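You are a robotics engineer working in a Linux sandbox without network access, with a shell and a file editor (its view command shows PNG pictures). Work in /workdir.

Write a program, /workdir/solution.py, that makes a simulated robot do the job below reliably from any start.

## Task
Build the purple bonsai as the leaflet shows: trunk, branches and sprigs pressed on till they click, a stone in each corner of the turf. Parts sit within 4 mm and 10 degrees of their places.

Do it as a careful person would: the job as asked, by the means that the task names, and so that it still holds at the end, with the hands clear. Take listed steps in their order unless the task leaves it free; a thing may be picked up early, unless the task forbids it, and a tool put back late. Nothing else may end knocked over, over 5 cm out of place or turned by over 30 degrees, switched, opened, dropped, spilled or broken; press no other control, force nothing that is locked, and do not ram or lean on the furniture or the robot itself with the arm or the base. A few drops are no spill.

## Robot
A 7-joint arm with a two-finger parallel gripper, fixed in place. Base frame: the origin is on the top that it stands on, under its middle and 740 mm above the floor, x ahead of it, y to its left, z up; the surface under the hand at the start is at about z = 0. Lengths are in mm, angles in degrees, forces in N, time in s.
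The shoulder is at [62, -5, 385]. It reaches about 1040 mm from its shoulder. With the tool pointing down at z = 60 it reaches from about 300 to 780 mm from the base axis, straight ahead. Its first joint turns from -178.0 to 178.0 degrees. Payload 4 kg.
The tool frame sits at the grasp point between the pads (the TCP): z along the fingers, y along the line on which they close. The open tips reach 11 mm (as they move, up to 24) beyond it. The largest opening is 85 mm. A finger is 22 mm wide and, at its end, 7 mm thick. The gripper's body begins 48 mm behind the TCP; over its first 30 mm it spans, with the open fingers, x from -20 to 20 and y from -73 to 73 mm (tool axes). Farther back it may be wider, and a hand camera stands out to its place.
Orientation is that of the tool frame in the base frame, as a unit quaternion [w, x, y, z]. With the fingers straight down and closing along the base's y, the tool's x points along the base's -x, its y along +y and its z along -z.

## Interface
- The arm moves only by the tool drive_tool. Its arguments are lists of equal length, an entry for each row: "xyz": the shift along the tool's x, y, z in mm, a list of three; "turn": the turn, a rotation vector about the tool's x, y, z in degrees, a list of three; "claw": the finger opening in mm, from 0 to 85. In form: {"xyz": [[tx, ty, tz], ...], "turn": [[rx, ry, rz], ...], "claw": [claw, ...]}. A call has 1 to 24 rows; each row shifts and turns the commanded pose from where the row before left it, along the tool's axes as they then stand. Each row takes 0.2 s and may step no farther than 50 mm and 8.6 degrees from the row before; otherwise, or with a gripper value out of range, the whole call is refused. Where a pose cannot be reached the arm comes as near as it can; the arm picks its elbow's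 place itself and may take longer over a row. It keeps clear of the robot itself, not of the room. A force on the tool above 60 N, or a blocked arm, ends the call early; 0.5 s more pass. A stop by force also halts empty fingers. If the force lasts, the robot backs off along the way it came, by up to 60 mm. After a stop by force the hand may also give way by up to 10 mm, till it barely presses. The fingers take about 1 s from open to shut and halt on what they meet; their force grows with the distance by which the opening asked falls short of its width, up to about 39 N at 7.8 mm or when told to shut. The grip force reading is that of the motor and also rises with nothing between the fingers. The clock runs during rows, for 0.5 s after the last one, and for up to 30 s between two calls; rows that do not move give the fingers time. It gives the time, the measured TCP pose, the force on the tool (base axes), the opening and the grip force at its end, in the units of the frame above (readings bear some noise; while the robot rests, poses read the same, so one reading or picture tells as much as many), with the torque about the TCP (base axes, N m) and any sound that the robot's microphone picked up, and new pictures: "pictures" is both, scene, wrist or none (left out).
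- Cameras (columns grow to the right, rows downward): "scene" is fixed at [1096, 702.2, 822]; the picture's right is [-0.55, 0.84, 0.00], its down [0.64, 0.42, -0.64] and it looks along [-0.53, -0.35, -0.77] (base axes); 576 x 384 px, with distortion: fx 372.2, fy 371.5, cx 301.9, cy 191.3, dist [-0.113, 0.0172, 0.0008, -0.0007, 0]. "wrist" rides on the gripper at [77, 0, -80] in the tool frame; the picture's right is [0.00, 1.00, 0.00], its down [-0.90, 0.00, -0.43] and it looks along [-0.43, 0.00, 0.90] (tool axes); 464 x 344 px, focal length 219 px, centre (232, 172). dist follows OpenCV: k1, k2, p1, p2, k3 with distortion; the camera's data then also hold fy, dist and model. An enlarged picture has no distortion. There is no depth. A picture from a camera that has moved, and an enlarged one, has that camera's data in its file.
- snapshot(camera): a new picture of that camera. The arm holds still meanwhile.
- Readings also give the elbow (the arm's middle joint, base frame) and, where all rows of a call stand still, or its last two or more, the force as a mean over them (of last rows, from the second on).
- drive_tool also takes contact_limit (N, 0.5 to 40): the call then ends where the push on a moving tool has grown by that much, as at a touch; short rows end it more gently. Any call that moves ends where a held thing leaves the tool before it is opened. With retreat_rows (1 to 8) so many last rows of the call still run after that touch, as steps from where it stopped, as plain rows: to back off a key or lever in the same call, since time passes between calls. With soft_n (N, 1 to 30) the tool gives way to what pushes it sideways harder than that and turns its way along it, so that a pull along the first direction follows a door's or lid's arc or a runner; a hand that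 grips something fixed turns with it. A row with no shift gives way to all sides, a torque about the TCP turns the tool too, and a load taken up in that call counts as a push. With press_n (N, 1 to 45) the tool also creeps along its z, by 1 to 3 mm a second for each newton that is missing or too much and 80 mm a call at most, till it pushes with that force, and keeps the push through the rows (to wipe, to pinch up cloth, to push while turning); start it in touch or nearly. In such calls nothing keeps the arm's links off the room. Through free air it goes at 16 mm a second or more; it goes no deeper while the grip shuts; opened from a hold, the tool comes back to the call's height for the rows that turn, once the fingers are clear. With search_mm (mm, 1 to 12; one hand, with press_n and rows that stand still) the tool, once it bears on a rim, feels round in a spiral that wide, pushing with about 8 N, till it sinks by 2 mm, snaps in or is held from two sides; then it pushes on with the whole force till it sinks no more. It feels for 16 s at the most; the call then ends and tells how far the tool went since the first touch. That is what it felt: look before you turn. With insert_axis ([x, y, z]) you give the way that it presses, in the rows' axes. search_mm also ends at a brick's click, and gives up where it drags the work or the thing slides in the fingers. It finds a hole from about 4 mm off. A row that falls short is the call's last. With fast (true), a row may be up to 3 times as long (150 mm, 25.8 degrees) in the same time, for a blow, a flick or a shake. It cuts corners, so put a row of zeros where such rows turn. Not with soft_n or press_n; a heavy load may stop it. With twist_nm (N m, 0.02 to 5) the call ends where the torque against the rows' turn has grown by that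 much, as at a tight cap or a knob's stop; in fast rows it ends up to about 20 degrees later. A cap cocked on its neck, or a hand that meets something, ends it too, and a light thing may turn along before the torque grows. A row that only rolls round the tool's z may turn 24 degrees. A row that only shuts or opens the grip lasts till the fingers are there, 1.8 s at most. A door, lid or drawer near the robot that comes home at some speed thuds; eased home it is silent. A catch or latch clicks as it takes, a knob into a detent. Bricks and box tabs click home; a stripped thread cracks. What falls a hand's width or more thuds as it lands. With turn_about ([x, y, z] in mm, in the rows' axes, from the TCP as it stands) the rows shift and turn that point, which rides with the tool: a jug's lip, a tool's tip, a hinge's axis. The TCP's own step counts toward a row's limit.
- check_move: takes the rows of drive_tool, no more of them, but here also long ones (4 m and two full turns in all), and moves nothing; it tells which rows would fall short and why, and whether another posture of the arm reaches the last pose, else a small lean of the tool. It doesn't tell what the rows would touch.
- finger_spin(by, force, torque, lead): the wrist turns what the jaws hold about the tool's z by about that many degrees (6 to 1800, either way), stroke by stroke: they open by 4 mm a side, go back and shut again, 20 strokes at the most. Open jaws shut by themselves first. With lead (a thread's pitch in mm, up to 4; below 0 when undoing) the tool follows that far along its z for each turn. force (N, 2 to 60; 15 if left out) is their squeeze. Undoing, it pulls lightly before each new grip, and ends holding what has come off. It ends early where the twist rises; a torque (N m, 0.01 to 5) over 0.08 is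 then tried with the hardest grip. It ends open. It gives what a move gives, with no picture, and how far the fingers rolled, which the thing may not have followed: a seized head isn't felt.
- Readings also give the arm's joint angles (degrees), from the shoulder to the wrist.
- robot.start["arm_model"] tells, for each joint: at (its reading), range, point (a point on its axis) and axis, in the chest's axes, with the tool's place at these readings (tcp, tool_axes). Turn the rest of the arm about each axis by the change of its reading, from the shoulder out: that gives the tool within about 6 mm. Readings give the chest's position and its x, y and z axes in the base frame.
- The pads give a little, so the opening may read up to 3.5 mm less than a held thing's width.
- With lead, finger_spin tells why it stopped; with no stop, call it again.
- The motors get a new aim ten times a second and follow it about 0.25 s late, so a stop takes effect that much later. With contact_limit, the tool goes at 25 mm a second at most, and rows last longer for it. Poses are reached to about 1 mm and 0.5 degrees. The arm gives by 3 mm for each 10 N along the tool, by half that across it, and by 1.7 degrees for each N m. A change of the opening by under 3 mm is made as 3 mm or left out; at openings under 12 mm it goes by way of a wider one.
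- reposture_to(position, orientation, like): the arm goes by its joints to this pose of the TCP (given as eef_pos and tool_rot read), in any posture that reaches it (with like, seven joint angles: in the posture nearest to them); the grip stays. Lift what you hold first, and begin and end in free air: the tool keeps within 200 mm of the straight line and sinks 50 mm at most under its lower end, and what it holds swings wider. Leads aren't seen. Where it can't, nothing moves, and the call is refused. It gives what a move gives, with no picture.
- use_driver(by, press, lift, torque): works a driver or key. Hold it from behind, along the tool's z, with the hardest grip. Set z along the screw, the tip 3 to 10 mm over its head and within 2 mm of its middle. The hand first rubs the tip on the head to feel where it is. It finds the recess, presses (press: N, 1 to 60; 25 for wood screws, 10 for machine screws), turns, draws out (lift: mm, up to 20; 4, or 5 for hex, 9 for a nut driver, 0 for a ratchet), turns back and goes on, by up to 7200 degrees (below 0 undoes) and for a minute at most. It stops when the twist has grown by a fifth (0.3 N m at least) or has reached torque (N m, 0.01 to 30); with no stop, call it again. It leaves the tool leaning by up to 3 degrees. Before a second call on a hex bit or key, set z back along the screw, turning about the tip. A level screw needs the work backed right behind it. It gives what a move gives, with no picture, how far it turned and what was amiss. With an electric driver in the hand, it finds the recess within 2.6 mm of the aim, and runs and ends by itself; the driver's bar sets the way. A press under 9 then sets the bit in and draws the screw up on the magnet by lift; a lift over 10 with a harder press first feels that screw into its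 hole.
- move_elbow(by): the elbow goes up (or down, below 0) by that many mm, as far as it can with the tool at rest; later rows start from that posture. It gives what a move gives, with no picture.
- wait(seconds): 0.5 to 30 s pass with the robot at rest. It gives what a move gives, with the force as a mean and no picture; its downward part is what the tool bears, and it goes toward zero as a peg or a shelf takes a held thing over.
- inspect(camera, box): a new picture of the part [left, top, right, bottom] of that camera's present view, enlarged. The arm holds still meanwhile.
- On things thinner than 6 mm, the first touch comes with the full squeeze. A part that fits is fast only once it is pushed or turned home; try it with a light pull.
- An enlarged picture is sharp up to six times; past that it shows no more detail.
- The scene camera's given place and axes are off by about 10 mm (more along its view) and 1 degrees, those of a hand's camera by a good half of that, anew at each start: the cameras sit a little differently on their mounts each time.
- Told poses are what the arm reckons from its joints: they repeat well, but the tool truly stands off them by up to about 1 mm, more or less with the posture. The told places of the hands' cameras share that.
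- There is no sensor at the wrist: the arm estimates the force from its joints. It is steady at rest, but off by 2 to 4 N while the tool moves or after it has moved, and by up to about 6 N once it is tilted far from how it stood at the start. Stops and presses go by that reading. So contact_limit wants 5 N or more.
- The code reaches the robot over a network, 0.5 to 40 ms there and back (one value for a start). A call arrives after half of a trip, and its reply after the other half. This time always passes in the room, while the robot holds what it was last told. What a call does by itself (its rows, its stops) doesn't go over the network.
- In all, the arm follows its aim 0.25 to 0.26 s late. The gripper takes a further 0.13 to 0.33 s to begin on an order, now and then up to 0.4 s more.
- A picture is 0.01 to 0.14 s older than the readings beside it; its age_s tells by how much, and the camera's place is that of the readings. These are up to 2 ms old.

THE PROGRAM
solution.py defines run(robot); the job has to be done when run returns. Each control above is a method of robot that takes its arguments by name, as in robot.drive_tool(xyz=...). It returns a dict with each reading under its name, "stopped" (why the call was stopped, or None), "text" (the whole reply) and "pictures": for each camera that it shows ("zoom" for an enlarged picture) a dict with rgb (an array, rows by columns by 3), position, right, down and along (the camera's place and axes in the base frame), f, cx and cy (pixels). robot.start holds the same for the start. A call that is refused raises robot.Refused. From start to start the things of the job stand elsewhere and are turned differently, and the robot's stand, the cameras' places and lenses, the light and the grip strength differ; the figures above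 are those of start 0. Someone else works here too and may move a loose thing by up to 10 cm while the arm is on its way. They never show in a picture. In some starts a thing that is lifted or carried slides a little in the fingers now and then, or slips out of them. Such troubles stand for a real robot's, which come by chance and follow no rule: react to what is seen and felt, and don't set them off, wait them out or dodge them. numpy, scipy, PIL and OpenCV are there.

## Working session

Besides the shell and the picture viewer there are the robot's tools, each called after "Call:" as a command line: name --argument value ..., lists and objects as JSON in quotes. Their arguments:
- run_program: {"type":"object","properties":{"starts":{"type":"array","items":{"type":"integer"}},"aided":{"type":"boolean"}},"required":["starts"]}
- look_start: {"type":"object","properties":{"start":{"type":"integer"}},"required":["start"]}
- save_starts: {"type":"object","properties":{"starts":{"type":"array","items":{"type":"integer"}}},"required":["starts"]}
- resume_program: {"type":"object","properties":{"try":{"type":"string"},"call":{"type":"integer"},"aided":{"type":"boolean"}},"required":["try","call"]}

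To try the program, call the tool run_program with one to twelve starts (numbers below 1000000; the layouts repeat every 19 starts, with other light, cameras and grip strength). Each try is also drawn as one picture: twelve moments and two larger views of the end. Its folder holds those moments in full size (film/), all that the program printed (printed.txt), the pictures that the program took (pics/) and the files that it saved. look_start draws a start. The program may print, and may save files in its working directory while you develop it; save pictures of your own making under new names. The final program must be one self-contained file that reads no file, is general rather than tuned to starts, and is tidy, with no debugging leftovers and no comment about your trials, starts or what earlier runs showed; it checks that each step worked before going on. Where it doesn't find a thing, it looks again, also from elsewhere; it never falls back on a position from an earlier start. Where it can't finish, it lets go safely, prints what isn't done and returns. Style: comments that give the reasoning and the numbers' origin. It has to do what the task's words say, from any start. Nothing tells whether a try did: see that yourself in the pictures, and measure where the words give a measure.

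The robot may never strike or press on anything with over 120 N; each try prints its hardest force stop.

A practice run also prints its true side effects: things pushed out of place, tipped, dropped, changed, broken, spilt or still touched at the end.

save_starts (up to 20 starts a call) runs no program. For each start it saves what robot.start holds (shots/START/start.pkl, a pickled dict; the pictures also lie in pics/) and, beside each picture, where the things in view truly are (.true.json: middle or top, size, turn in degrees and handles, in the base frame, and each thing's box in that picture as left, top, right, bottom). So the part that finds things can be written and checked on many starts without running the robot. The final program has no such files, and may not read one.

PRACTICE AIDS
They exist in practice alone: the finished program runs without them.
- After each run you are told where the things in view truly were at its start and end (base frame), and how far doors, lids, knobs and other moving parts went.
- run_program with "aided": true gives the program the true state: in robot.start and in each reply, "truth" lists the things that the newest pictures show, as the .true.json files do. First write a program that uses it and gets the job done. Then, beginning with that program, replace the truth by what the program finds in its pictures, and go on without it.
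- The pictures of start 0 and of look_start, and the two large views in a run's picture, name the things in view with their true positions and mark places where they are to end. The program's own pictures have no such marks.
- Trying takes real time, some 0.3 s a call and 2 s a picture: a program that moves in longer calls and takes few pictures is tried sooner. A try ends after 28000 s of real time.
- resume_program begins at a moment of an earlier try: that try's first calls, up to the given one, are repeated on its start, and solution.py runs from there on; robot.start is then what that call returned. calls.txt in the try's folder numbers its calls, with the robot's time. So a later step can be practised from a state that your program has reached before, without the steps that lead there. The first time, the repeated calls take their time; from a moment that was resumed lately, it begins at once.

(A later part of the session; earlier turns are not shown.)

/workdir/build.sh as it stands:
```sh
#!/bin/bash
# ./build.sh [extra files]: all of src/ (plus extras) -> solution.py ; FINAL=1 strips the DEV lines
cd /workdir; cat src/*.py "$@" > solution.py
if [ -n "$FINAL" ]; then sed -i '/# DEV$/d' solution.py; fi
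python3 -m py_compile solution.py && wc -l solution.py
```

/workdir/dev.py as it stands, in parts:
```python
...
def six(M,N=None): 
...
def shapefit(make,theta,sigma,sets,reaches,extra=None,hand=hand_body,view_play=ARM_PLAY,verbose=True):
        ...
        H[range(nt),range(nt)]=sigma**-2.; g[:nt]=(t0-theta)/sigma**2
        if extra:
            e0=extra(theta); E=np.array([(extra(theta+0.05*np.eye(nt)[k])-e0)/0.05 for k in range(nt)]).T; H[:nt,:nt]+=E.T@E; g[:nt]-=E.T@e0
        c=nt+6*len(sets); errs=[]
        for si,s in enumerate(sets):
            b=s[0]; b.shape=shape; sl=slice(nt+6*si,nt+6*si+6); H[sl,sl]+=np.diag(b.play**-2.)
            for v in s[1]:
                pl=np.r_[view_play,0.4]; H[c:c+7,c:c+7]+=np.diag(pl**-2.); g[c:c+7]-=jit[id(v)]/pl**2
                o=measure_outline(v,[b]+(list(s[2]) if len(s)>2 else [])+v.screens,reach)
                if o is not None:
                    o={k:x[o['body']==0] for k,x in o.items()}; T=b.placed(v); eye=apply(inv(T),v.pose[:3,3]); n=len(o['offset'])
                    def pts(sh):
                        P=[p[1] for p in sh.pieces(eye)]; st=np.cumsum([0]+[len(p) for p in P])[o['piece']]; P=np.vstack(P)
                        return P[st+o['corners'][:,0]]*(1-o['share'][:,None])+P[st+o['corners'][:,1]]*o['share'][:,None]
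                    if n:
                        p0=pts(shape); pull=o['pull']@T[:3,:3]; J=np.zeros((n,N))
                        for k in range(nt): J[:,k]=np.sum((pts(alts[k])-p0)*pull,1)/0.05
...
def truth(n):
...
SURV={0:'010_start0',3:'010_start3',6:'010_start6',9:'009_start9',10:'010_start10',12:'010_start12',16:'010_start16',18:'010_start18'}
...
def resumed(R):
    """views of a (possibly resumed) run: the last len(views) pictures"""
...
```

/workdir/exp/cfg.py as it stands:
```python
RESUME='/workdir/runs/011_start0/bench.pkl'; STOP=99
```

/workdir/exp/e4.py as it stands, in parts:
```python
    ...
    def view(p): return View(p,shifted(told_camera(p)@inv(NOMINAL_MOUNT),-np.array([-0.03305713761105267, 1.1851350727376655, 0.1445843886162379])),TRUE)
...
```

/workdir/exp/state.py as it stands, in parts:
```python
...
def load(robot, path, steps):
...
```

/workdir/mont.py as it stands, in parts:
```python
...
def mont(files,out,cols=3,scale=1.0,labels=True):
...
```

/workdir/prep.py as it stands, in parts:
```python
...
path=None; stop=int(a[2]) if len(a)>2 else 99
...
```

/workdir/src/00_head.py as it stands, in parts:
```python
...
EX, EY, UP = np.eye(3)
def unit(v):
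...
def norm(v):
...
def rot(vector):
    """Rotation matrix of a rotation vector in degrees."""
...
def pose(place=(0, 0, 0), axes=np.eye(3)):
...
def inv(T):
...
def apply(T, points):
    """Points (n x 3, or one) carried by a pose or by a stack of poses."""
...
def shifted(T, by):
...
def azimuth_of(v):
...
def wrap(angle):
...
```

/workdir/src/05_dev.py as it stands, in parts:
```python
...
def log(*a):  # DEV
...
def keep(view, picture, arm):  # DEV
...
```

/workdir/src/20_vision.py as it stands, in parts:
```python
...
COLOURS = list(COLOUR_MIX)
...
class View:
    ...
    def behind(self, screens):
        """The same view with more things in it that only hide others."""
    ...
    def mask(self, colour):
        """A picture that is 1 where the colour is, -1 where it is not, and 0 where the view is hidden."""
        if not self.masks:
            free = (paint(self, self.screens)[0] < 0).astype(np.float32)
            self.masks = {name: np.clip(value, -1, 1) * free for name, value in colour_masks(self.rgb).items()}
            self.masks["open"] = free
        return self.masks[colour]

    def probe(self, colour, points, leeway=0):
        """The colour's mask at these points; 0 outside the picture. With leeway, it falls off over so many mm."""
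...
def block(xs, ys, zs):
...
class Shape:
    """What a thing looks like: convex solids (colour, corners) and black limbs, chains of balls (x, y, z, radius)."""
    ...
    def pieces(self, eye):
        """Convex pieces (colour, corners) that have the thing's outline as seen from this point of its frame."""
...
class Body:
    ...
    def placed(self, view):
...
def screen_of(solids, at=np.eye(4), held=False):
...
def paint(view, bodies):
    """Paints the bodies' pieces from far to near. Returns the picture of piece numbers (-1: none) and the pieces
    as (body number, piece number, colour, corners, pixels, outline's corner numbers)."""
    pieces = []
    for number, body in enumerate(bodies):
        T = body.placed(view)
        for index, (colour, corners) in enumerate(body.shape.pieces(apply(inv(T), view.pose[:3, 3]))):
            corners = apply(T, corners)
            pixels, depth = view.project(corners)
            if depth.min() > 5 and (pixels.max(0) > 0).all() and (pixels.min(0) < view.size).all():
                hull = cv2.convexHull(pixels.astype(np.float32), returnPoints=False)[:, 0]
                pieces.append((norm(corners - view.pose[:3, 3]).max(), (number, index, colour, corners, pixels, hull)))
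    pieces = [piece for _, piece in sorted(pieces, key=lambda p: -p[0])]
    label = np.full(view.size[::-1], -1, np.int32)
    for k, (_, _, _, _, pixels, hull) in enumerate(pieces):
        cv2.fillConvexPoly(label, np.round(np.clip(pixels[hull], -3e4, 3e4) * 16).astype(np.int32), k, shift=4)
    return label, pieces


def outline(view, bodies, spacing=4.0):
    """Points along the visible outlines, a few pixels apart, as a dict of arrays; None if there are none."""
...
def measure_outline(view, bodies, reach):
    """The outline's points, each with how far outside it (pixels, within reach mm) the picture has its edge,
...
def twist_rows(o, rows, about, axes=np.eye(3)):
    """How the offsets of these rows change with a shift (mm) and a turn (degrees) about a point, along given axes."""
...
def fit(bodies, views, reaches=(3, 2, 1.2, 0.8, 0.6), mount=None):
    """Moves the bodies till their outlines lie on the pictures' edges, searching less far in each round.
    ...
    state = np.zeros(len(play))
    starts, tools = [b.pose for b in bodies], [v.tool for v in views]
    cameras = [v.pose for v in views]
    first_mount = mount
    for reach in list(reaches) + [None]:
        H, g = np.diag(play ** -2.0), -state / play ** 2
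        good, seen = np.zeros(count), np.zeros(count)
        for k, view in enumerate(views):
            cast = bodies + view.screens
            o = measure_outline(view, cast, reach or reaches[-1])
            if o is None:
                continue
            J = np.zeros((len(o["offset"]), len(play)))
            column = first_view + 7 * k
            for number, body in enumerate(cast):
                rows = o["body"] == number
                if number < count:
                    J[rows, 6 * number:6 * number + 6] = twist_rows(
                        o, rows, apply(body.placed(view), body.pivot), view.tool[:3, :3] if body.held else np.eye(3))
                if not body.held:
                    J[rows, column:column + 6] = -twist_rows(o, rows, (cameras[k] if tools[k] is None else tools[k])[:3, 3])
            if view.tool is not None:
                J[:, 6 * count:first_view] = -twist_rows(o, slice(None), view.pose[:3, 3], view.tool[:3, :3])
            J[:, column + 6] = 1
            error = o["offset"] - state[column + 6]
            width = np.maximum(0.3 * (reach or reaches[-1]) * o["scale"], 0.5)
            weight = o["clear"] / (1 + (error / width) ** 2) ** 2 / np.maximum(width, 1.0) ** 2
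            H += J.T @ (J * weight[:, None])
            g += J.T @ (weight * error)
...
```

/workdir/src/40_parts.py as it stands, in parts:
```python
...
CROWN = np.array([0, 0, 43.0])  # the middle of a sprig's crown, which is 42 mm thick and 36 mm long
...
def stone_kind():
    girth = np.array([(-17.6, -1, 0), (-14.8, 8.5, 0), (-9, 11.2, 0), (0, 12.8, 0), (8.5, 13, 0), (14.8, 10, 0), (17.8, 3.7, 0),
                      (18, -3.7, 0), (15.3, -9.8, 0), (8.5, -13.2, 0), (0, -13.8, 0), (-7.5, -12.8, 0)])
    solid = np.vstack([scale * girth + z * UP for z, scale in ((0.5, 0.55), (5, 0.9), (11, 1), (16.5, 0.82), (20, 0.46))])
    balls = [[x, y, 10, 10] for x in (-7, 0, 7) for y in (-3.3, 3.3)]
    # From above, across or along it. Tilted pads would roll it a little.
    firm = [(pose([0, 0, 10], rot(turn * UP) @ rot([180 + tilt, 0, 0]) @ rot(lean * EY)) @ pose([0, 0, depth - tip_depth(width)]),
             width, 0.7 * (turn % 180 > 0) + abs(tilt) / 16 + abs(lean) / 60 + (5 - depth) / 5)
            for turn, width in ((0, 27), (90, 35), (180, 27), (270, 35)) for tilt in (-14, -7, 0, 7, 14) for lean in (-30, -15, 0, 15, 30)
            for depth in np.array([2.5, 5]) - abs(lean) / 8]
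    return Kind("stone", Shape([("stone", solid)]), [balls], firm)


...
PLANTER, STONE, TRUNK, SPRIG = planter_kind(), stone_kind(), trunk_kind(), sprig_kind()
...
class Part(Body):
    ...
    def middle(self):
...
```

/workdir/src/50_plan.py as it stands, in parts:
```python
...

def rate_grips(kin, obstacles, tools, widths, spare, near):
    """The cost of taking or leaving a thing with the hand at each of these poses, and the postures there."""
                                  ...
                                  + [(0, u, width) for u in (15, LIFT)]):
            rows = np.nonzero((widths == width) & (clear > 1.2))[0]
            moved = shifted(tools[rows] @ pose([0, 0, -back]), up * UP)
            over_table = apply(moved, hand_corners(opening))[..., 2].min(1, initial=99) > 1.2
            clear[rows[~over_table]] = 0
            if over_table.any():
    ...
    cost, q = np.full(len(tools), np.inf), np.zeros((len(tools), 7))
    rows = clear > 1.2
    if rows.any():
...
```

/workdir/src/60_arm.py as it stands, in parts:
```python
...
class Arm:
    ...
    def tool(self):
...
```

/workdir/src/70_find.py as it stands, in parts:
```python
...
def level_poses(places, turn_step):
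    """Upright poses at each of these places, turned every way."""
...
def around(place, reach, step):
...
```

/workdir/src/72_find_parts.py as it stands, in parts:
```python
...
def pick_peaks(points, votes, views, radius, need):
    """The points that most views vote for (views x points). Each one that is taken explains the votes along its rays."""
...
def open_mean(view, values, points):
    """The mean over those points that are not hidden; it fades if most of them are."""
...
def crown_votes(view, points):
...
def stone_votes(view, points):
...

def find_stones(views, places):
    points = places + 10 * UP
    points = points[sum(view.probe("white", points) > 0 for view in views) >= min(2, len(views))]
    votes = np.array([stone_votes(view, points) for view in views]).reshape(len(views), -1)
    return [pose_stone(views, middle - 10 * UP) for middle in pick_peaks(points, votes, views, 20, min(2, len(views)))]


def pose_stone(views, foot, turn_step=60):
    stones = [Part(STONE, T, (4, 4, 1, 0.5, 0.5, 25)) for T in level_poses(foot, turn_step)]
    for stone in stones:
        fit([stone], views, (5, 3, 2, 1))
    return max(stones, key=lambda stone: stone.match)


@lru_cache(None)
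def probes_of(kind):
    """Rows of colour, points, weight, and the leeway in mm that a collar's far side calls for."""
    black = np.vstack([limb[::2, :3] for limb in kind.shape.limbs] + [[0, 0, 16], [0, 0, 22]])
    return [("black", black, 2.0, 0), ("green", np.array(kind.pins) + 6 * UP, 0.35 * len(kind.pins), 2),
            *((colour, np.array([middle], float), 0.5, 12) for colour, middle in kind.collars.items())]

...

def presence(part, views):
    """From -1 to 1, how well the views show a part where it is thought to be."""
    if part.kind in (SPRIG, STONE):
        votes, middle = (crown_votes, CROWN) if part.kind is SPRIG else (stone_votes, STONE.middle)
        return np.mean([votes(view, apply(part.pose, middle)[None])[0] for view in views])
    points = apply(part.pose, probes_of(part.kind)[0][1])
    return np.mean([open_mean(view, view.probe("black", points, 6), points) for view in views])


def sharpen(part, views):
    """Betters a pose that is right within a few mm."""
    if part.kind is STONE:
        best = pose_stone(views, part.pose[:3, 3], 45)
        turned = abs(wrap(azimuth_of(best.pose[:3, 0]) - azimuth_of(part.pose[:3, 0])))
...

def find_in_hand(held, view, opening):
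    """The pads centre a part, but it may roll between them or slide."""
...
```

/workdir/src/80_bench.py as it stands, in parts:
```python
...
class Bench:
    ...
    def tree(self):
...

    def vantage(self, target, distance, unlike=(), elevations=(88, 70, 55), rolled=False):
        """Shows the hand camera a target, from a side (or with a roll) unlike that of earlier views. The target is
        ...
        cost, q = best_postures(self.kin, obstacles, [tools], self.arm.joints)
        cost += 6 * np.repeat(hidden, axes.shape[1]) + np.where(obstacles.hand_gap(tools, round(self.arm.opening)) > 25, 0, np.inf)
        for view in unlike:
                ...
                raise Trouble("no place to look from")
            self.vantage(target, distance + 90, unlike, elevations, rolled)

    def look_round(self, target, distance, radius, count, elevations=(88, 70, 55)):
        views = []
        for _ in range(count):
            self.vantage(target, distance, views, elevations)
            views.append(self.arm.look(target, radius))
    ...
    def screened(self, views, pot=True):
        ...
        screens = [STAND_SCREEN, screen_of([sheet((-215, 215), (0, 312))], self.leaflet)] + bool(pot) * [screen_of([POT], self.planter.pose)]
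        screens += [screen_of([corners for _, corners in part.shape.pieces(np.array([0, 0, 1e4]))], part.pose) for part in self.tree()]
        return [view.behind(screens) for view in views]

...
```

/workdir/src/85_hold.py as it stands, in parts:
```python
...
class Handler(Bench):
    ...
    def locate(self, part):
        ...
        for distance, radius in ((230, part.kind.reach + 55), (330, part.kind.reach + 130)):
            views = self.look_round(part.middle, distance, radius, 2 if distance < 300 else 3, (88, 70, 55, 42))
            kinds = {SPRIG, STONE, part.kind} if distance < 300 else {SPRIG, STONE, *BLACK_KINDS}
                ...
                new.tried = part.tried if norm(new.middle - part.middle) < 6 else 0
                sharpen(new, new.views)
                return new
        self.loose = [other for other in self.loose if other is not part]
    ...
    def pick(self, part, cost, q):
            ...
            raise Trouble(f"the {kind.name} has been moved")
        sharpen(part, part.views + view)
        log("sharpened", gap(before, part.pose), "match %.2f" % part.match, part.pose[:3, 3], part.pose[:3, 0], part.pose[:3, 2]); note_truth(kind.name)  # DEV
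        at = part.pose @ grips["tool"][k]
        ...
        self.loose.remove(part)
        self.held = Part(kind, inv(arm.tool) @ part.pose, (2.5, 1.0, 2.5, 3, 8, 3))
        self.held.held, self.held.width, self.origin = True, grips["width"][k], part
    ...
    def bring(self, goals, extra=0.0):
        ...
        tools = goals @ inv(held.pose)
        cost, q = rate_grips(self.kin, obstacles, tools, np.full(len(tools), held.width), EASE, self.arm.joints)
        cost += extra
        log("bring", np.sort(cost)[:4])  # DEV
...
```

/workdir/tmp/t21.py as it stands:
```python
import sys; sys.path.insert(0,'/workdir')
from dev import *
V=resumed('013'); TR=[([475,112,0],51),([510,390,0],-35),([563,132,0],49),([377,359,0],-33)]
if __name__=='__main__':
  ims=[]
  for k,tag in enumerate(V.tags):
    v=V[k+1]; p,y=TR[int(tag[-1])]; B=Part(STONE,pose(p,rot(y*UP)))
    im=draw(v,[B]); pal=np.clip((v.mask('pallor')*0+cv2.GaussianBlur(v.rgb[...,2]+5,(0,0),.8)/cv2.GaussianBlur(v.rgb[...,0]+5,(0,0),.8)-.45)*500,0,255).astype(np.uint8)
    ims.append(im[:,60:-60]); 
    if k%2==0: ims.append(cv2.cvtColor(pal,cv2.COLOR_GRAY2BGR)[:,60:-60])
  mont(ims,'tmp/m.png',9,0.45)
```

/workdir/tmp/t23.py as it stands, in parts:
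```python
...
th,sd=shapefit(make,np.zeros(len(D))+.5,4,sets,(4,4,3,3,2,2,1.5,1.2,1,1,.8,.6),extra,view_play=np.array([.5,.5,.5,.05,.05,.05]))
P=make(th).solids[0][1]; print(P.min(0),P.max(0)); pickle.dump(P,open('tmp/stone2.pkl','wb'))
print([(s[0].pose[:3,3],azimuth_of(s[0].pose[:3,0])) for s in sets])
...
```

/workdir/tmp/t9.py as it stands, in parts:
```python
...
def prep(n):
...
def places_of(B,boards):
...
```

View /workdir/tmp/m.png

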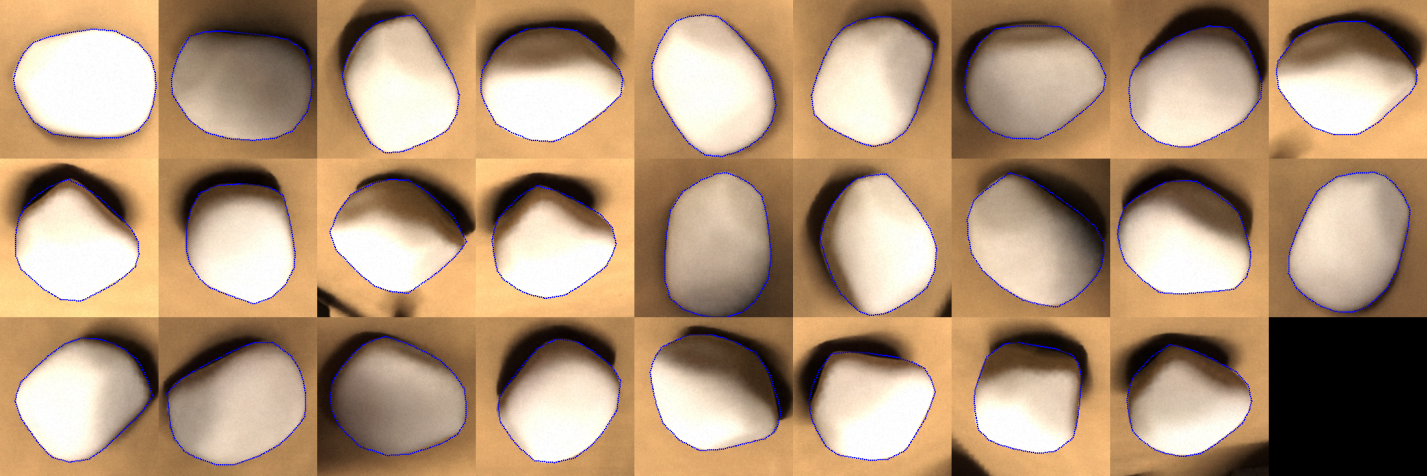

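```bash
cd /workdir && cat > tmp/t24.py <<'E'
import sys; sys.path.insert(0,'/workdir/tmp')
from t21 import *
import textwrap
P=pickle.load(open('tmp/stone2.pkl','rb')); P=P[ConvexHull(P).vertices]
N=unit(np.random.default_rng(0).normal(size=(3000,3))); N=N[N[:,2]>-.85]; S=P@N.T; full=S.max(0); keep=list(range(len(P)))
while len(keep)>48:
    keep.remove(min(keep,key=lambda k:((full-S[[j for j in keep if j!=k]].max(0))**2).sum()))
Q=P[keep]; print((full-S[keep].max(0)).max(),(full-S[keep].max(0)).mean())
Q=(Q-[0,0,10])*1.008+[0,0,10]; Q[:,2]=np.maximum(Q[:,2],0); Q=np.round(Q*10).astype(int); Q=Q[np.lexsort((Q[:,0],Q[:,2]))]
txt=textwrap.fill(', '.join('(%d,%d,%d)'%tuple(q) for q in Q).replace(', (',',~(').replace(',~',', '),118,initial_indent='    ',subsequent_indent='    ')
s=open('src/39_limbs.py').read()
if 'STONE_CORNERS' in s: s=s[:s.index('# The stone')]
open('src/39_limbs.py','w').write(s.rstrip('\n')+"\n# The stone's corners in tenths of a mm, fitted to its outlines from all sides. Its pointed end is at -x.\nSTONE_CORNERS = 0.1 * np.array([\n"+txt+"])\n\n\n")
print(txt)
for z in (3,6,9,12,15): 
    E=ConvexHull(P).equations; w=[]
    for d in (EX,-EX,EY,-EY):
        G=block(np.arange(-20,20,.25),np.arange(-15,15,.25),[z]); G=G[(G@E[:,:3].T+E[:,3]).max(1)<0]; w.append((G@d).max())
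    print(z,w)
E
python3 tmp/t24.py; python3 - <<'E'
p='/workdir/src/40_parts.py'; s=open(p).read()
old=s[s.index('    girth = np.array([(-17.6'):s.index('    balls = [[x, y, 10, 10]')]
s=s.replace(old,'').replace('Shape([("stone", solid)])','Shape([("stone", STONE_CORNERS)])')
open(p,'w').write(s)
E
cat > tmp/t25.py <<'E'
import sys; sys.path.insert(0,'/workdir/tmp')
from t21 import *
rng=np.random.default_rng(0)
for i,(p,y) in enumerate(TR):
    vs=[V[k+1] for k,tag in enumerate(V.tags) if int(tag[-1])==i]; out=[]
    for sub in ([0],[0,1],[0,2],[1,2],[2,3]):
        st=[Part(STONE,T,(4,4,1,.5,.5,25)) for T in level_poses(np.array(p)+[*rng.normal(0,2.5,2),0],45)]
        for s in st: fit([s],[vs[k] for k in sub],(5,3,2,1,.7))
        st.sort(key=lambda s:-s.match); b=st[0]; other=[s for s in st if abs(wrap(azimuth_of(s.pose[:3,0])-azimuth_of(b.pose[:3,0])))>25][0]
        out.append('%.1fmm %.0fd m%.2f/%.2f'%(norm(b.pose[:2,3]-p[:2]),wrap(azimuth_of(b.pose[:3,0])-y),b.match,other.match))
    print(' | '.join(out))
E
python3 tmp/t25.py
```

```text
1.1307391395601771 0.029756778826504925
    (61,-102,6), (-60,-99,11), (108,-68,12), (-107,67,14), (-103,-63,22), (148,86,51), (107,-117,52), (-145,82,55),
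    (144,-82,55), (170,43,55), (-55,-130,56), (103,110,57), (-100,104,61), (-100,-103,61), (-162,0,67),
    (-176,-17,100), (-163,-50,100), (-140,79,100), (118,121,100), (153,92,100), (156,-95,100), (174,56,100),
    (177,-57,100), (182,-18,100), (-169,0,138), (0,131,140), (-165,-41,142), (168,-42,144), (-106,-114,146),
    (56,135,146), (-56,-135,147), (147,85,147), (107,118,148), (107,-117,148), (150,-88,150), (-57,90,176),
    (108,68,188), (-135,-24,190), (0,111,191), (61,101,192), (-110,-70,193), (110,-70,193), (-62,-103,196),
    (62,-103,196), (-73,0,214), (52,41,218), (53,-42,222), (-53,-42,223)
3 [np.float64(14.0), np.float64(13.0), np.float64(9.25), np.float64(11.5)]
6 [np.float64(16.75), np.float64(15.5), np.float64(11.25), np.float64(13.0)]
9 [np.float64(17.75), np.float64(17.0), np.float64(12.5), np.float64(13.25)]
12 [np.float64(17.25), np.float64(17.0), np.float64(13.0), np.float64(13.25)]
15 [np.float64(15.75), np.float64(15.75), np.float64(13.0), np.float64(13.0)]
0.7mm -1d m1.00/0.73 | 0.5mm -0d m0.98/0.67 | 0.8mm -1d m0.99/0.63 | 0.5mm -0d m0.96/0.52 | 0.9mm -0d m0.95/0.33
0.9mm -0d m1.00/0.62 | 0.7mm 1d m0.98/0.24 | 0.7mm 1d m0.97/0.40 | 0.5mm 0d m0.96/0.45 | 0.7mm -5d m0.74/0.40
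1.5mm -1d m1.00/0.72 | 1.4mm -1d m0.91/0.62 | 1.0mm -1d m0.99/0.42 | 0.7mm -1d m0.92/0.51 | 0.8mm -1d m0.96/0.53
0.6mm 1d m1.00/0.46 | 0.6mm 0d m1.00/0.52 | 1.0mm 0d m0.99/0.59 | 1.4mm -0d m0.98/0.53 | 1.5mm -6d m0.56/0.35
```

```bash
cd /workdir && python3 - <<'E'
p='src/72_find_parts.py'; s=open(p).read()
old=s[s.index('def pose_stone('):s.index('@lru_cache(None)\ndef probes_of')]
new='''def pose_stone(views, foot):
    stones = [Part(STONE, T, (4, 4, 1, 0.5, 0.5, 25)) for T in level_poses(foot, 45)]
    for stone in stones:
        fit([stone], views[:4], (5, 3, 2, 1, 0.7))
    return max(stones, key=lambda stone: stone.match)


'''
s=s.replace(old,new)
old=s[s.index('def sharpen('):s.index('def find_in_hand')]
s=s.replace(old,'')
s=s.replace('''    return [pose_stone(views, middle - 10 * UP) for middle in pick_peaks(points, votes, views, 20, min(2, len(views)))]''',
'''    return [pose_stone(sorted((view for view in views if view.probe("open", middle[None])[0] > 0.5), key=lambda view: -unit(view.pose[:3, 3] - middle)[2]),
                       middle - 10 * UP) for middle in pick_peaks(points, votes, views, 20, min(2, len(views)))]''')
open(p,'w').write(s)
p='src/85_hold.py'; s=open(p).read()
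s=s.replace("                sharpen(new, new.views)\n","                fit([new], new.views)\n")
s=s.replace("        sharpen(part, part.views + view)\n","        fit([part], part.views + view)\n")
s=s.replace("views = self.look_round(part.middle, distance, radius, 2 if distance < 300 else 3, (88, 70, 55, 42))","views = self.look_round(part.middle, distance, radius, 2 if distance < 300 else 3, (88, 70, 55, 42), part.kind is STONE)")
s=s.replace("EASE, self.arm.joints)\n        cost += extra","EASE, self.arm.joints, -1)\n        cost += extra")
open(p,'w').write(s)
p='src/80_bench.py'; s=open(p).read()
s=s.replace('''    def look_round(self, target, distance, radius, count, elevations=(88, 70, 55)):
        views = []
        for _ in range(count):
            self.vantage(target, distance, views, elevations)''','''    def look_round(self, target, distance, radius, count, elevations=(88, 70, 55), from_above=False):
        views = []
        for _ in range(count):
            self.vantage(target, distance, views, elevations, steep=from_above and not views)''')
s=s.replace("def vantage(self, target, distance, unlike=(), elevations=(88, 70, 55), rolled=False):","def vantage(self, target, distance, unlike=(), elevations=(88, 70, 55), rolled=False, steep=False):")
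s=s.replace("cost += 6 * np.repeat(hidden, axes.shape[1]) +","cost += np.repeat(6 * hidden + 3 * steep * norm(sides[:, :2]), axes.shape[1]) +")
s=s.replace("self.vantage(target, distance + 90, unlike, elevations, rolled)","self.vantage(target, distance + 90, unlike, elevations, rolled, steep)")
open(p,'w').write(s)
p='src/50_plan.py'; s=open(p).read()
s=s.replace("def rate_grips(kin, obstacles, tools, widths, spare, near):","def rate_grips(kin, obstacles, tools, widths, spare, near, least=1.2):").replace("(clear > 1.2)","(clear > least)").replace("initial=99) > 1.2","initial=99) > least").replace("clear[rows[~over_table]] = 0","clear[rows[~over_table]] = least").replace("rows = clear > 1.2","rows = clear > least")
open(p,'w').write(s)
p='src/40_parts.py'; s=open(p).read()
s=s.replace("(5 - depth) / 5)","(5 - depth) / 6)").replace("np.array([2.5, 5]) - abs(lean) / 8","np.array([1, 3, 5]) - abs(lean) / 8")
open(p,'w').write(s)
E
./prep.py 011 bench 4
```

```text
1972 solution.py
011_start0 call 49 t 78.1 [['49', '78.2', 's', 'inspect'], ['50', '97.0', 's', 'reposture_to']]
```

Call:
resume_program --try "011_start0" --call 49 --aided true

```text
start 0: the program ran to its end; ended at 124 s after 23 calls; force stops 0; side effects: tree stone4 is still touched; picture: runs/014_start0/film.png
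truly, at the start (base frame, mm): tree planter middle [520.0, 240.0, 41.0], turned 180.0 degrees; marble stone middle [475.0, 112.0, 10.0], turned 51.0 degrees; marble stone middle [510.0, 390.0, 10.0], turned -35.0 degrees; marble stone middle [563.0, 132.0, 10.0], turned 49.0 degrees; marble stone middle [377.0, 359.0, 10.0], turned -33.0 degrees; wrapped trunk middle [884.0, 372.0, 45.0], turned -109.0 degrees; long branch middle [885.0, 226.0, 50.0], turned -174.0 degrees; short branch middle [598.0, 395.0, 26.0], turned -100.0 degrees; forked branch middle [732.0, 135.0, 23.0], turned 127.0 degrees; round sprig middle [43.0, 350.0, 21.0], turned 30.0 degrees; round sprig middle [343.0, 189.0, 21.0], turned 171.0 degrees; round sprig middle [76.0, 444.0, 21.0], turned -176.0 degrees; round sprig middle [358.0, 291.0, 21.0], turned -80.0 degrees; round sprig middle [220.0, 317.0, 44.0], turned 180.0 degrees; round sprig middle [379.0, 436.0, 21.0], turned -139.0 degrees; round sprig middle [263.0, 455.0, 21.0], turned 144.0 degrees
truly, at the end (base frame, mm): tree planter middle [520.0, 240.0, 41.0], turned 180.0 degrees; marble stone middle [475.0, 112.0, 10.0], turned 51.0 degrees; marble stone middle [510.0, 390.0, 10.0], turned -35.0 degrees; marble stone middle [563.0, 132.0, 10.0], turned 49.0 degrees; marble stone middle [596.0, 273.0, 108.0], turned -179.0 degrees; wrapped trunk middle [884.0, 372.0, 45.0], turned -109.0 degrees; long branch middle [885.0, 226.0, 50.0], turned -174.0 degrees; short branch middle [598.0, 395.0, 26.0], turned -100.0 degrees; forked branch middle [732.0, 135.0, 23.0], turned 127.0 degrees; round sprig middle [43.0, 350.0, 21.0], turned 30.0 degrees; round sprig middle [343.0, 189.0, 21.0], turned 171.0 degrees; round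 sprig middle [76.0, 444.0, 21.0], turned -176.0 degrees; round sprig middle [358.0, 291.0, 21.0], turned -80.0 degrees; round sprig middle [220.0, 317.0, 44.0], turned 180.0 degrees; round sprig middle [379.0, 436.0, 21.0], turned -139.0 degrees; round sprig middle [263.0, 455.0, 21.0], turned 144.0 degrees
trouble at 0 IndexError('index 2 is out of bounds for axis 0 with size 1')
```

```bash
cd /workdir && cat > lg.sh <<'E'
#!/bin/bash
# lg.sh run [from-pattern] [n] : compact log
f=$(ls -d /workdir/runs/$1*|head -1)/log.txt
awk -v p="${2:-.}" 'f||$0~p{f=1;print}' $f | grep -v " dq \|picture\| wait \|reposture\| route \|STATE\|^ *[~^]*$" | sed -e 's/joints allow a turn[^|]*//; s/np.float64//g; s/array//g; s/drive_tool/D/; s/contact_limit/cl/; s/  */ /g' | cut -c1-${W:-260} | head -${3:-60}
E
chmod +x lg.sh; ./lg.sh 014 sharpened
```

```text
 14 sharpened ((0.1479267080843097), (0.40130239193029216)) match 0.93 [376.9 359.2 0.8] [ 0.8 -0.5 0. ] [0. 0. 1.]
 14 truth [([475.0, 112.0, 10.0], 51.0, 0), ([510.0, 390.0, 10.0], -35.0, 0), ([563.0, 132.0, 10.0], 49.0, 0), ([377.0, 359.0, 10.0], -33.0, 0)] 
 14 D {} -> t108 [384.5, 371.8, 69.6] F[0.6, 0.0, 2.4] w39.5 
 15 D {'cl': 7} -> t110 [380.0, 364.4, 33.1] F[1.1, -0.3, 1.6] w39.5 
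 16 D {} -> t111 [380.0, 364.4, 33.2] F[0.7, 0.1, 1.8] w25.5 
 19 D {'cl': 25} -> t114 [380.0, 363.9, 72.4] F[1.8, -0.9, -1.0] w25.5 
 21 in hand [-2.4 -0.2 2.4] [2.7 0.7 1.5] match 0.98 95 [0.4 0.1 0.5 0.7 0.7 0.6]
 21 truth [([378.0, 360.0, 50.0], -33.0, 0)] ('mine', ([378.6, 356.8, 37.7]), [0.83, -0.56, -0.0], [0.03, 0.04, 1.0])
 21 bring [0.6]
 28 Traceback (most recent call last):
 File "solution.py", line 1969, in run
 job.put(step); dump(job, "done%d" % k)
 File "solution.py", line 1908, in put
 self.check_planter()
 File "solution.py", line 1884, in check_planter
 fit([body], [view.behind([self.held])], (6, 4, 2.5, 1.5, 1, 0.7))
 File "solution.py", line 526, in fit
 np.add.at(good, o["body"], (o["clear"] > 0.2) & (np.abs(error) < np.maximum(0.55 * o["scale"], 0.9)))
IndexError: index 2 is out of bounds for axis 0 with size 1
```

```bash
cd /workdir && python3 - <<'E'
p='src/20_vision.py'; s=open(p).read()
s=s.replace("free = (paint(self, self.screens)[0] < 0)","free = (paint(self, [])[0] < 0)")
s=s.replace('''    """Paints the bodies' pieces from far to near. Returns''','''    """Paints the pieces of the bodies and the view's screens from far to near. Returns''')
s=s.replace('''    for number, body in enumerate(bodies):
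        T = body.placed(view)
        for index, (colour, corners) in enumerate(body.shape.pieces(apply(inv(T), view.pose[:3, 3]))):
''','''    for number, body in enumerate(bodies + view.screens):
        T = body.placed(view)
        for index, (colour, corners) in enumerate(body.shape.pieces(apply(inv(T), view.pose[:3, 3]))):
            colour = colour if number < len(bodies) else COLOURS.index("hidden")
''')
s=s.replace('''            cast = bodies + view.screens
            o = measure_outline(view, cast, reach or reaches[-1])''','''            o = measure_outline(view, bodies, reach or reaches[-1])''')
s=s.replace('''            for number, body in enumerate(cast):
                rows = o["body"] == number
                if number < count:
                    J[rows, 6 * number:6 * number + 6] = twist_rows(
                        o, rows, apply(body.placed(view), body.pivot), view.tool[:3, :3] if body.held else np.eye(3))
''','''            for number, body in enumerate(bodies):
                rows = o["body"] == number
                J[rows, 6 * number:6 * number + 6] = twist_rows(
                    o, rows, apply(body.placed(view), body.pivot), view.tool[:3, :3] if body.held else np.eye(3))
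''')
s=s.replace('''            J[:, column + 6] = 1
            error = o["offset"] - state[column + 6]''','''            J[:, column + 6] = np.hypot(1, 0.6 * o["scale"])  # and the models are too fat or lean by some 0.2 mm
            error = o["offset"] - state[column + 6] * J[:, column + 6]''')
open(p,'w').write(s)
p='src/80_bench.py'; s=open(p).read()
s=s.replace('''        screens += [screen_of([corners for _, corners in part.shape.pieces(np.array([0, 0, 1e4]))], part.pose) for part in self.tree()]
        return [view.behind(screens) for view in views]''','''        return [view.behind(screens + self.tree()) for view in views]''')
open(p,'w').write(s)
p='src/85_hold.py'; s=open(p).read()
s=s.replace("(2.5, 1.0, 2.5, 3, 8, 3))","(1.2, 1.0, 1.2, 3, 6, 3))")
open(p,'w').write(s)
E
sed -i 's/(2.5, 1.0, 2.5, 3, 8, 3)/(1.2, 1.0, 1.2, 3, 6, 3)/' exp/state.py
sed -i 's/o=measure_outline(v,\[b\]+(list(s\[2\]) if len(s)>2 else \[\])+v.screens,reach)/o=measure_outline(v,[b]+(list(s[2]) if len(s)>2 else []),reach)/' dev.py
cat > tmp/t26.py <<'E'
import sys; sys.path.insert(0,'/workdir')
from dev import *
V=resumed('014'); v=V[V.tags.index('held')+1]
P=pose([376.9,359.2,.8],rot(-33*UP)); tool=shifted(v.tool,[0,.5,-39.2])
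h=Part(STONE,inv(tool)@P,(1.2,1,1.2,3,6,3)); h.held=True; b=h.pose; fit([h],[v],(5,4,3,2,1.2,.8,.6)); print(six(h.pose,b),h.match,h.spread,apply(v.tool@h.pose,[0,0,10]))
E
python3 tmp/t26.py; ./prep.py 014 held0 4
```

```text
[-0.92 -0.15  0.56  2.97  0.78  0.96] 0.9893617021276596 [0.64 0.06 0.78 0.75 0.65 0.56] [377.89 358.37  49.48]
1970 solution.py
014_start0 call 68 t 115.5 [['68', '115.5', 's', 'inspect'], ['69', '117.0', 's', 'reposture_to']]
```

```bash
cd /workdir && ./prep.py 011 bench 4
```

```text
1970 solution.py
011_start0 call 49 t 78.1 [['49', '78.2', 's', 'inspect'], ['50', '97.0', 's', 'reposture_to']]
```

Call:
resume_program --try "011_start0" --call 49 --aided true

```text
start 0: the program ran to its end; ended at 158 s after 44 calls; force stops 0; side effects: none; picture: runs/015_start0/film.png
truly, at the start (base frame, mm): tree planter middle [520.0, 240.0, 41.0], turned 180.0 degrees; marble stone middle [475.0, 112.0, 10.0], turned 51.0 degrees; marble stone middle [510.0, 390.0, 10.0], turned -35.0 degrees; marble stone middle [563.0, 132.0, 10.0], turned 49.0 degrees; marble stone middle [377.0, 359.0, 10.0], turned -33.0 degrees; wrapped trunk middle [884.0, 372.0, 45.0], turned -109.0 degrees; long branch middle [885.0, 226.0, 50.0], turned -174.0 degrees; short branch middle [598.0, 395.0, 26.0], turned -100.0 degrees; forked branch middle [732.0, 135.0, 23.0], turned 127.0 degrees; round sprig middle [43.0, 350.0, 21.0], turned 30.0 degrees; round sprig middle [343.0, 189.0, 21.0], turned 171.0 degrees; round sprig middle [76.0, 444.0, 21.0], turned -176.0 degrees; round sprig middle [358.0, 291.0, 21.0], turned -80.0 degrees; round sprig middle [220.0, 317.0, 44.0], turned 180.0 degrees; round sprig middle [379.0,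 436.0, 21.0], turned -139.0 degrees; round sprig middle [263.0, 455.0, 21.0], turned 144.0 degrees
truly, at the end (base frame, mm): tree planter middle [520.0, 240.0, 41.0], turned 180.0 degrees; marble stone middle [475.0, 112.0, 10.0], turned 51.0 degrees; marble stone middle [510.0, 390.0, 10.0], turned -35.0 degrees; marble stone middle [563.0, 132.0, 10.0], turned 49.0 degrees; marble stone middle [593.0, 273.0, 66.0], turned -180.0 degrees; wrapped trunk middle [884.0, 372.0, 45.0], turned -109.0 degrees; long branch middle [885.0, 226.0, 50.0], turned -174.0 degrees; short branch middle [598.0, 395.0, 26.0], turned -100.0 degrees; forked branch middle [732.0, 135.0, 23.0], turned 127.0 degrees; round sprig middle [43.0, 350.0, 21.0], turned 30.0 degrees; round sprig middle [343.0, 189.0, 21.0], turned 171.0 degrees; round sprig middle [76.0, 444.0, 21.0], turned -176.0 degrees; round sprig middle [358.0, 291.0, 21.0], turned -80.0 degrees; round sprig middle [220.0, 317.0, 44.0], turned 180.0 degrees; round sprig middle [379.0, 436.0, 21.0], turned -139.0 degrees; round sprig middle [263.0, 455.0, 21.0], turned 144.0 degrees
trouble at 1 Trouble('the stone has been moved')
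```

```bash
cd /workdir && ./lg.sh 015 bring 22; python3 - <<'E'
import sys; sys.path.insert(0,'/workdir')
from dev import *
V=resumed('015'); print(V.tags)
mont([V[k].rgb[...,::-1].astype(np.uint8) for k in range(5,len(V.tags)+1)],'tmp/m.png',3,0.8)
E
```

```text
 20 bring [0.6]
 27 planter moved [-0.5 0. -0.1] 0.14017193223715851 match 0.74 120
 29 D {} -> t125 [593.3, 268.2, 96.5] F[-0.3, 0.2, 0.1] w25.5 
 29 line up: held [ 0.5 0.2 -0. ] [-0.3 0.1 0.5] match 0.90 60 target [-0.9 -0.5 -0. ] match 0.52 67
 29 truth [([594.0, 273.0, 73.0], -179.0, 2)] ('mine', ([592.4, 273.2, 63.2]), [-1.0, 0.01, 0.0], [0.0, 0.0, 1.0])
 30 D {} -> t126 [592.2, 268.7, 93.1] F[0.2, -0.3, -1.0] w25.5 
 31 D {'cl': 5} -> t128 [592.9, 268.3, 89.7] F[-0.2, -0.3, -0.4] w25.5 | stopped in row 5: the force on the tool changed by as much as was asked; the commanded pose now lies on the row's line, as far along as the tool got
 32 touch at [0.8 0.3 0.2]
 33 D {} -> t130 [592.9, 268.5, 89.7] F[-0.1, -0.1, -0.9] w31.8 
 35 D {} -> t132 [593.1, 252.8, 158.5] F[0.2, 0.3, -2.0] w31.8 
 35 truth [([593.0, 273.0, 66.0], -180.0, 0)] ('mine', ([592.1, 273.6, 55.7]), [-1.0, 0.0, 0.0], [0.0, -0.0, 1.0])
 35 ===== stone 2
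 36 ranks [2.8 3.8 2.7]
 45 stock [('stone', 554, 130, 10, 0)] 17
 45 pick 57 seat 36 both 11 best 4.0
 46 D {} -> t150 [618.0, 79.4, 147.6] F[0.5, 1.3, -1.3] w46.9 
 49 grip 246 cost 4.0 width 35.0 z in part [-0.1 0. -1. ] at [ 2.7 -0. 32.2] z [-0.1 0. -1. ]
 50 Traceback (most recent call last):
 File "solution.py", line 1966, in run
 job.fetch(step); dump(job, "held%d" % k)
 File "solution.py", line 1766, in fetch
 return self.pick(part, cost + seat_cost, q)
['locate', 'locate', 'before', 'held', 'planter', 'lineup', 'after', 'locate', 'locate', 'before']
```

View /workdir/tmp/m.png

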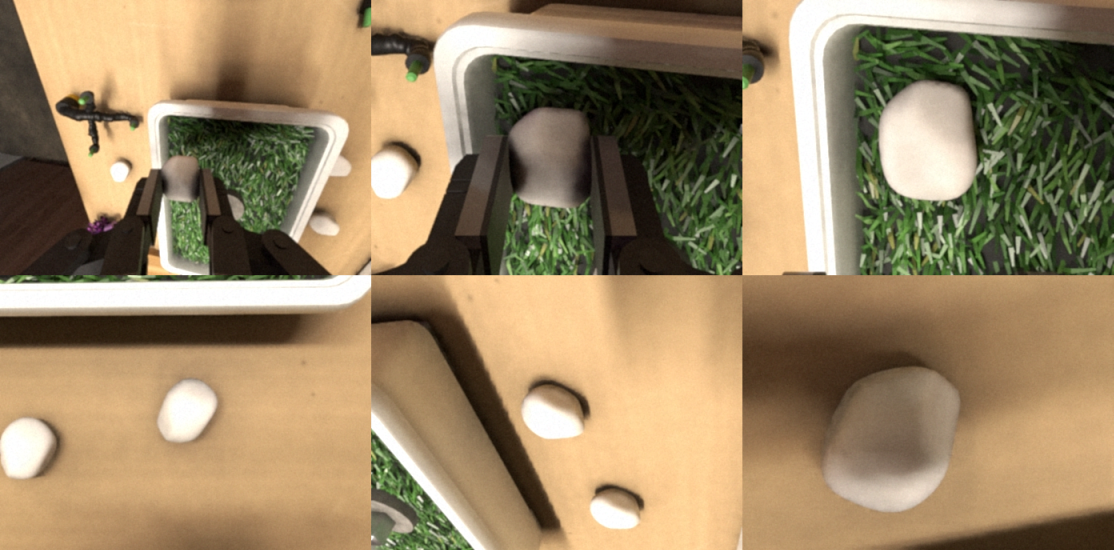

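```bash
cd /workdir && cat > tmp/t26.py <<'E'
import sys; sys.path.insert(0,'/workdir')
from dev import *
V=resumed('015'); vs=[V[8],V[9]]
pl=around(np.array([560,130,0.]),60,7)+10*UP
votes=np.array([stone_votes(v,pl) for v in vs]); pk=pick_peaks(pl,votes.copy(),vs,20,2); print(pk)
for T in level_poses(pk[0]-10*UP,45):
    s=Part(STONE,T,(4,4,1,.5,.5,25)); fit([s],vs,(5,3,2,1,.7)); print(s.pose[:3,3],azimuth_of(s.pose[:3,0]).round(),s.match,s.seen)
s=Part(STONE,pose([563,132,0],rot(49*UP)),(4,4,1,.5,.5,25)); fit([s],vs,(5,3,2,1,.7)); print('true',s.pose[:3,3],azimuth_of(s.pose[:3,0]).round(),s.match,s.seen)
fit([s],[V[10]]); print(s.pose[:3,3],s.match,stone_votes(V[10],s.middle[None]))
E
python3 tmp/t26.py
```

```text
[array([556., 133.,  10.])]
[557.99 132.98  -0.36] 1.0 0.22033898305084745 118
[561.93 132.01   0.93] 44.0 0.6416666666666667 120
[558.04 132.9    0.04] 91.0 0.2457627118644068 118
[557.53 131.69  -0.22] 125.0 0.1810344827586207 116
[559.44 132.96   0.19] -175.0 0.1623931623931624 117
[560.07 133.3   -0.04] -138.0 0.16666666666666666 120
[556.62 133.32   0.06] -85.0 0.10833333333333334 120
[557.24 132.9    0.08] -50.0 0.17391304347826086 115
true [562.52 132.09   0.81] 48.0 0.9090909090909091 121
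[562.71 133.06   0.52] 0.9027777777777778 [-0.7]
```

```bash
cd /workdir && python3 - <<'E'
p='src/72_find_parts.py'; s=open(p).read()
old=s[s.index('def find_stones('):s.index('@lru_cache(None)\ndef probes_of')]
new='''def find_stones(views, places):
    points = places + 10 * UP
    points = points[sum(view.probe("white", points) > 0 for view in views) >= min(2, len(views))]
    votes = np.array([stone_votes(view, points) for view in views]).reshape(len(views), -1)
    return [pose_stone(views, middle - 10 * UP) for middle in pick_peaks(points, votes, views, 20, min(2, len(views)))]


def pose_stone(views, foot):
    """The votes follow the lit side and may be 8 mm off. The steepest views show the cleanest outline."""
    views = [view for view in views if view.probe("open", foot[None] + 10 * UP)[0] > 0.5]
    views = sorted(views, key=lambda view: -unit(view.pose[:3, 3] - foot)[2])[:3]
    rough = Part(STONE, pose(foot), (8, 8, 0.3, 0.1, 0.1, 40))
    fit([rough], views, (12, 10, 8, 6, 5))
    stones = [Part(STONE, rough.pose @ T, (3, 3, 1, 0.5, 0.5, 25)) for T in level_poses([0, 0, 0], 45)]
    for stone in stones:
        fit([stone], views, (5, 4, 3, 2, 1.2, 0.8))
    return max(stones, key=lambda stone: stone.match)


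'''
s=s.replace(old,new)
old=s[s.index('def presence('):s.index('def find_in_hand')]
new='''def presence(part, views):
    """From -1 to 1, how well the views show a part where it is thought to be."""
    if part.kind is STONE:
        twin = Part(STONE, part.pose, (1, 1, 0.5, 1, 1, 3))
        fit([twin], views)
        return 2 * twin.match - 0.6
    if part.kind is SPRIG:
        return np.mean([crown_votes(view, apply(part.pose, CROWN)[None])[0] for view in views])
    points = apply(part.pose, probes_of(part.kind)[0][1])
    return np.mean([open_mean(view, view.probe("black", points, 6), points) for view in views])


'''
s=s.replace(old,new)
open(p,'w').write(s)
E
cat > tmp/t26.py <<'E'
import sys; sys.path.insert(0,'/workdir'); sys.path.insert(0,'/workdir/tmp')
from t9 import *
V=resumed('015'); vs=[V[8],V[9]]
for s in find_stones(vs,around(np.array([530,130,0.]),90,7)): print(s.pose[:3,3],azimuth_of(s.pose[:3,0]).round(),s.match)
for n in SURV:
    B,V,d=prep(n); TT=truth(n); views=[v for v in V if v.tag in ('near','far','cal')]+[v for v in V if v.tool is None][1::2]; t0=time.time()
    out=[]
    for p in find_stones(views,places_of(B,[])):
        c=apply(p.pose,[0,0,10]); t=min([t for t in TT if 'stone' in t['name']],key=lambda t:norm(c-t['centre'])); d=norm(c-t['centre'])
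        out.append('%.1f/%.0f/m%.2f'%(d,wrap(azimuth_of(p.pose[:3,0])-t['yaw']),p.match) if d<25 else '(%d %d %d m%.2f)'%(*c,p.match))
    print(n,' '.join(out),'%.1fs'%(time.time()-t0))
E
python3 tmp/t26.py; ./prep.py 015 done0 4
```

```text
[562.49 132.13   0.77] 48.0 0.9090909090909091
[471.89 112.87  -0.29] 65.0 0.38636363636363635
0 1.0/7/m0.71 1.2/1/m0.86 1.5/1/m0.99 0.8/3/m0.82 1.0s
3 0.6/4/m0.76 1.1/1/m0.90 1.4/-2/m0.72 1.1/-4/m0.92 (519 -498 10 m0.28) 1.3s
6 0.5/0/m0.94 0.9/-0/m0.84 0.4/-0/m0.98 0.3/2/m0.88 1.0s
9 0.6/19/m0.53 1.2/9/m0.55 4.2/-83/m0.60 2.1/3/m0.76 0.9s
10 1.3/0/m0.92 1.0/-0/m0.82 1.6/-9/m0.51 1.9/1/m0.80 1.0s
12 0.5/0/m0.99 0.5/3/m0.84 0.5/-1/m0.70 1.1/2/m0.88 1.0s
16 1.8/1/m0.89 0.5/-3/m0.71 2.1/6/m0.77 1.8/2/m0.68 1.0s
18 1.3/0/m0.78 1.0/1/m0.98 1.6/4/m0.95 2.1/4/m0.78 1.0s
1977 solution.py
015_start0 call 81 t 133.3 [['81', '133.4', 's', 'inspect'], ['82', '139.8', 's', 'reposture_to']]
```

Call:
resume_program --try "015_start0" --call 81 --aided true

```text
start 0: the program ran to its end; ended at 164 s after 16 calls; force stops 0; side effects: tree stone3 is still touched; picture: runs/016_start0/film.png
truly, at the start (base frame, mm): tree planter middle [520.0, 240.0, 41.0], turned 180.0 degrees; marble stone middle [475.0, 112.0, 10.0], turned 51.0 degrees; marble stone middle [510.0, 390.0, 10.0], turned -35.0 degrees; marble stone middle [563.0, 132.0, 10.0], turned 49.0 degrees; marble stone middle [377.0, 359.0, 10.0], turned -33.0 degrees; wrapped trunk middle [884.0, 372.0, 45.0], turned -109.0 degrees; long branch middle [885.0, 226.0, 50.0], turned -174.0 degrees; short branch middle [598.0, 395.0, 26.0], turned -100.0 degrees; forked branch middle [732.0, 135.0, 23.0], turned 127.0 degrees; round sprig middle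 [43.0, 350.0, 21.0], turned 30.0 degrees; round sprig middle [343.0, 189.0, 21.0], turned 171.0 degrees; round sprig middle [76.0, 444.0, 21.0], turned -176.0 degrees; round sprig middle [358.0, 291.0, 21.0], turned -80.0 degrees; round sprig middle [220.0, 317.0, 44.0], turned 180.0 degrees; round sprig middle [379.0, 436.0, 21.0], turned -139.0 degrees; round sprig middle [263.0, 455.0, 21.0], turned 144.0 degrees
truly, at the end (base frame, mm): tree planter middle [520.0, 240.0, 41.0], turned 180.0 degrees; marble stone middle [475.0, 112.0, 10.0], turned 51.0 degrees; marble stone middle [510.0, 390.0, 10.0], turned -35.0 degrees; marble stone middle [566.0, 138.0, 10.0], turned 47.0 degrees; marble stone middle [593.0, 273.0, 66.0], turned -180.0 degrees; wrapped trunk middle [884.0, 372.0, 45.0], turned -109.0 degrees; long branch middle [885.0, 226.0, 50.0], turned -174.0 degrees; short branch middle [598.0, 395.0, 26.0], turned -100.0 degrees; forked branch middle [732.0, 135.0, 23.0], turned 127.0 degrees; round sprig middle [43.0, 350.0, 21.0], turned 30.0 degrees; round sprig middle [343.0, 189.0, 21.0], turned 171.0 degrees; round sprig middle [76.0, 444.0, 21.0], turned -176.0 degrees; round sprig middle [358.0, 291.0, 21.0], turned -80.0 degrees; round sprig middle [220.0, 317.0, 44.0], turned 180.0 degrees; round sprig middle [379.0, 436.0, 21.0], turned -139.0 degrees; round sprig middle [263.0, 455.0, 21.0], turned 144.0 degrees
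trouble at 1 Trouble('the stone is not in the fingers')
```

```bash
cd /workdir && ./lg.sh 016 stock 9
```

```text
 45 stock [('stone', 563, 132, 10, 0)] 17
 45 pick 25 seat 36 both 4 best 4.7
 46 D {} -> t150 [618.0, 79.7, 147.4] F[0.5, -0.5, -2.1] w38.8 
 49 grip 153 cost 4.7 width 27.0 z in part [ 0.3 0.2 -0.9] at [-6.4 -5.8 33.3] z [-0. 0.3 -0.9]
 50 sharpened ((0.4963914648453521), (1.0149506037915996)) match 0.94 [562.8 132.3 1. ] [ 0.7 0.8 -0. ] [ 0. -0. 1.]
 50 truth [([475.0, 112.0, 10.0], 51.0, 0), ([510.0, 390.0, 10.0], -35.0, 0), ([563.0, 132.0, 10.0], 49.0, 0), ([593.0, 273.0, 66.0], -180.0, 0)] 
 51 D {} -> t159 [563.3, 110.5, 70.1] F[0.0, -1.0, -0.7] w38.8 
 52 D {'cl': 7} -> t161 [563.1, 123.5, 34.3] F[-0.3, 1.0, -2.2] w38.8 
 53 D {} -> t163 [566.0, 122.8, 42.5] F[-1.2, -1.3, 11.5] w0.0 
```

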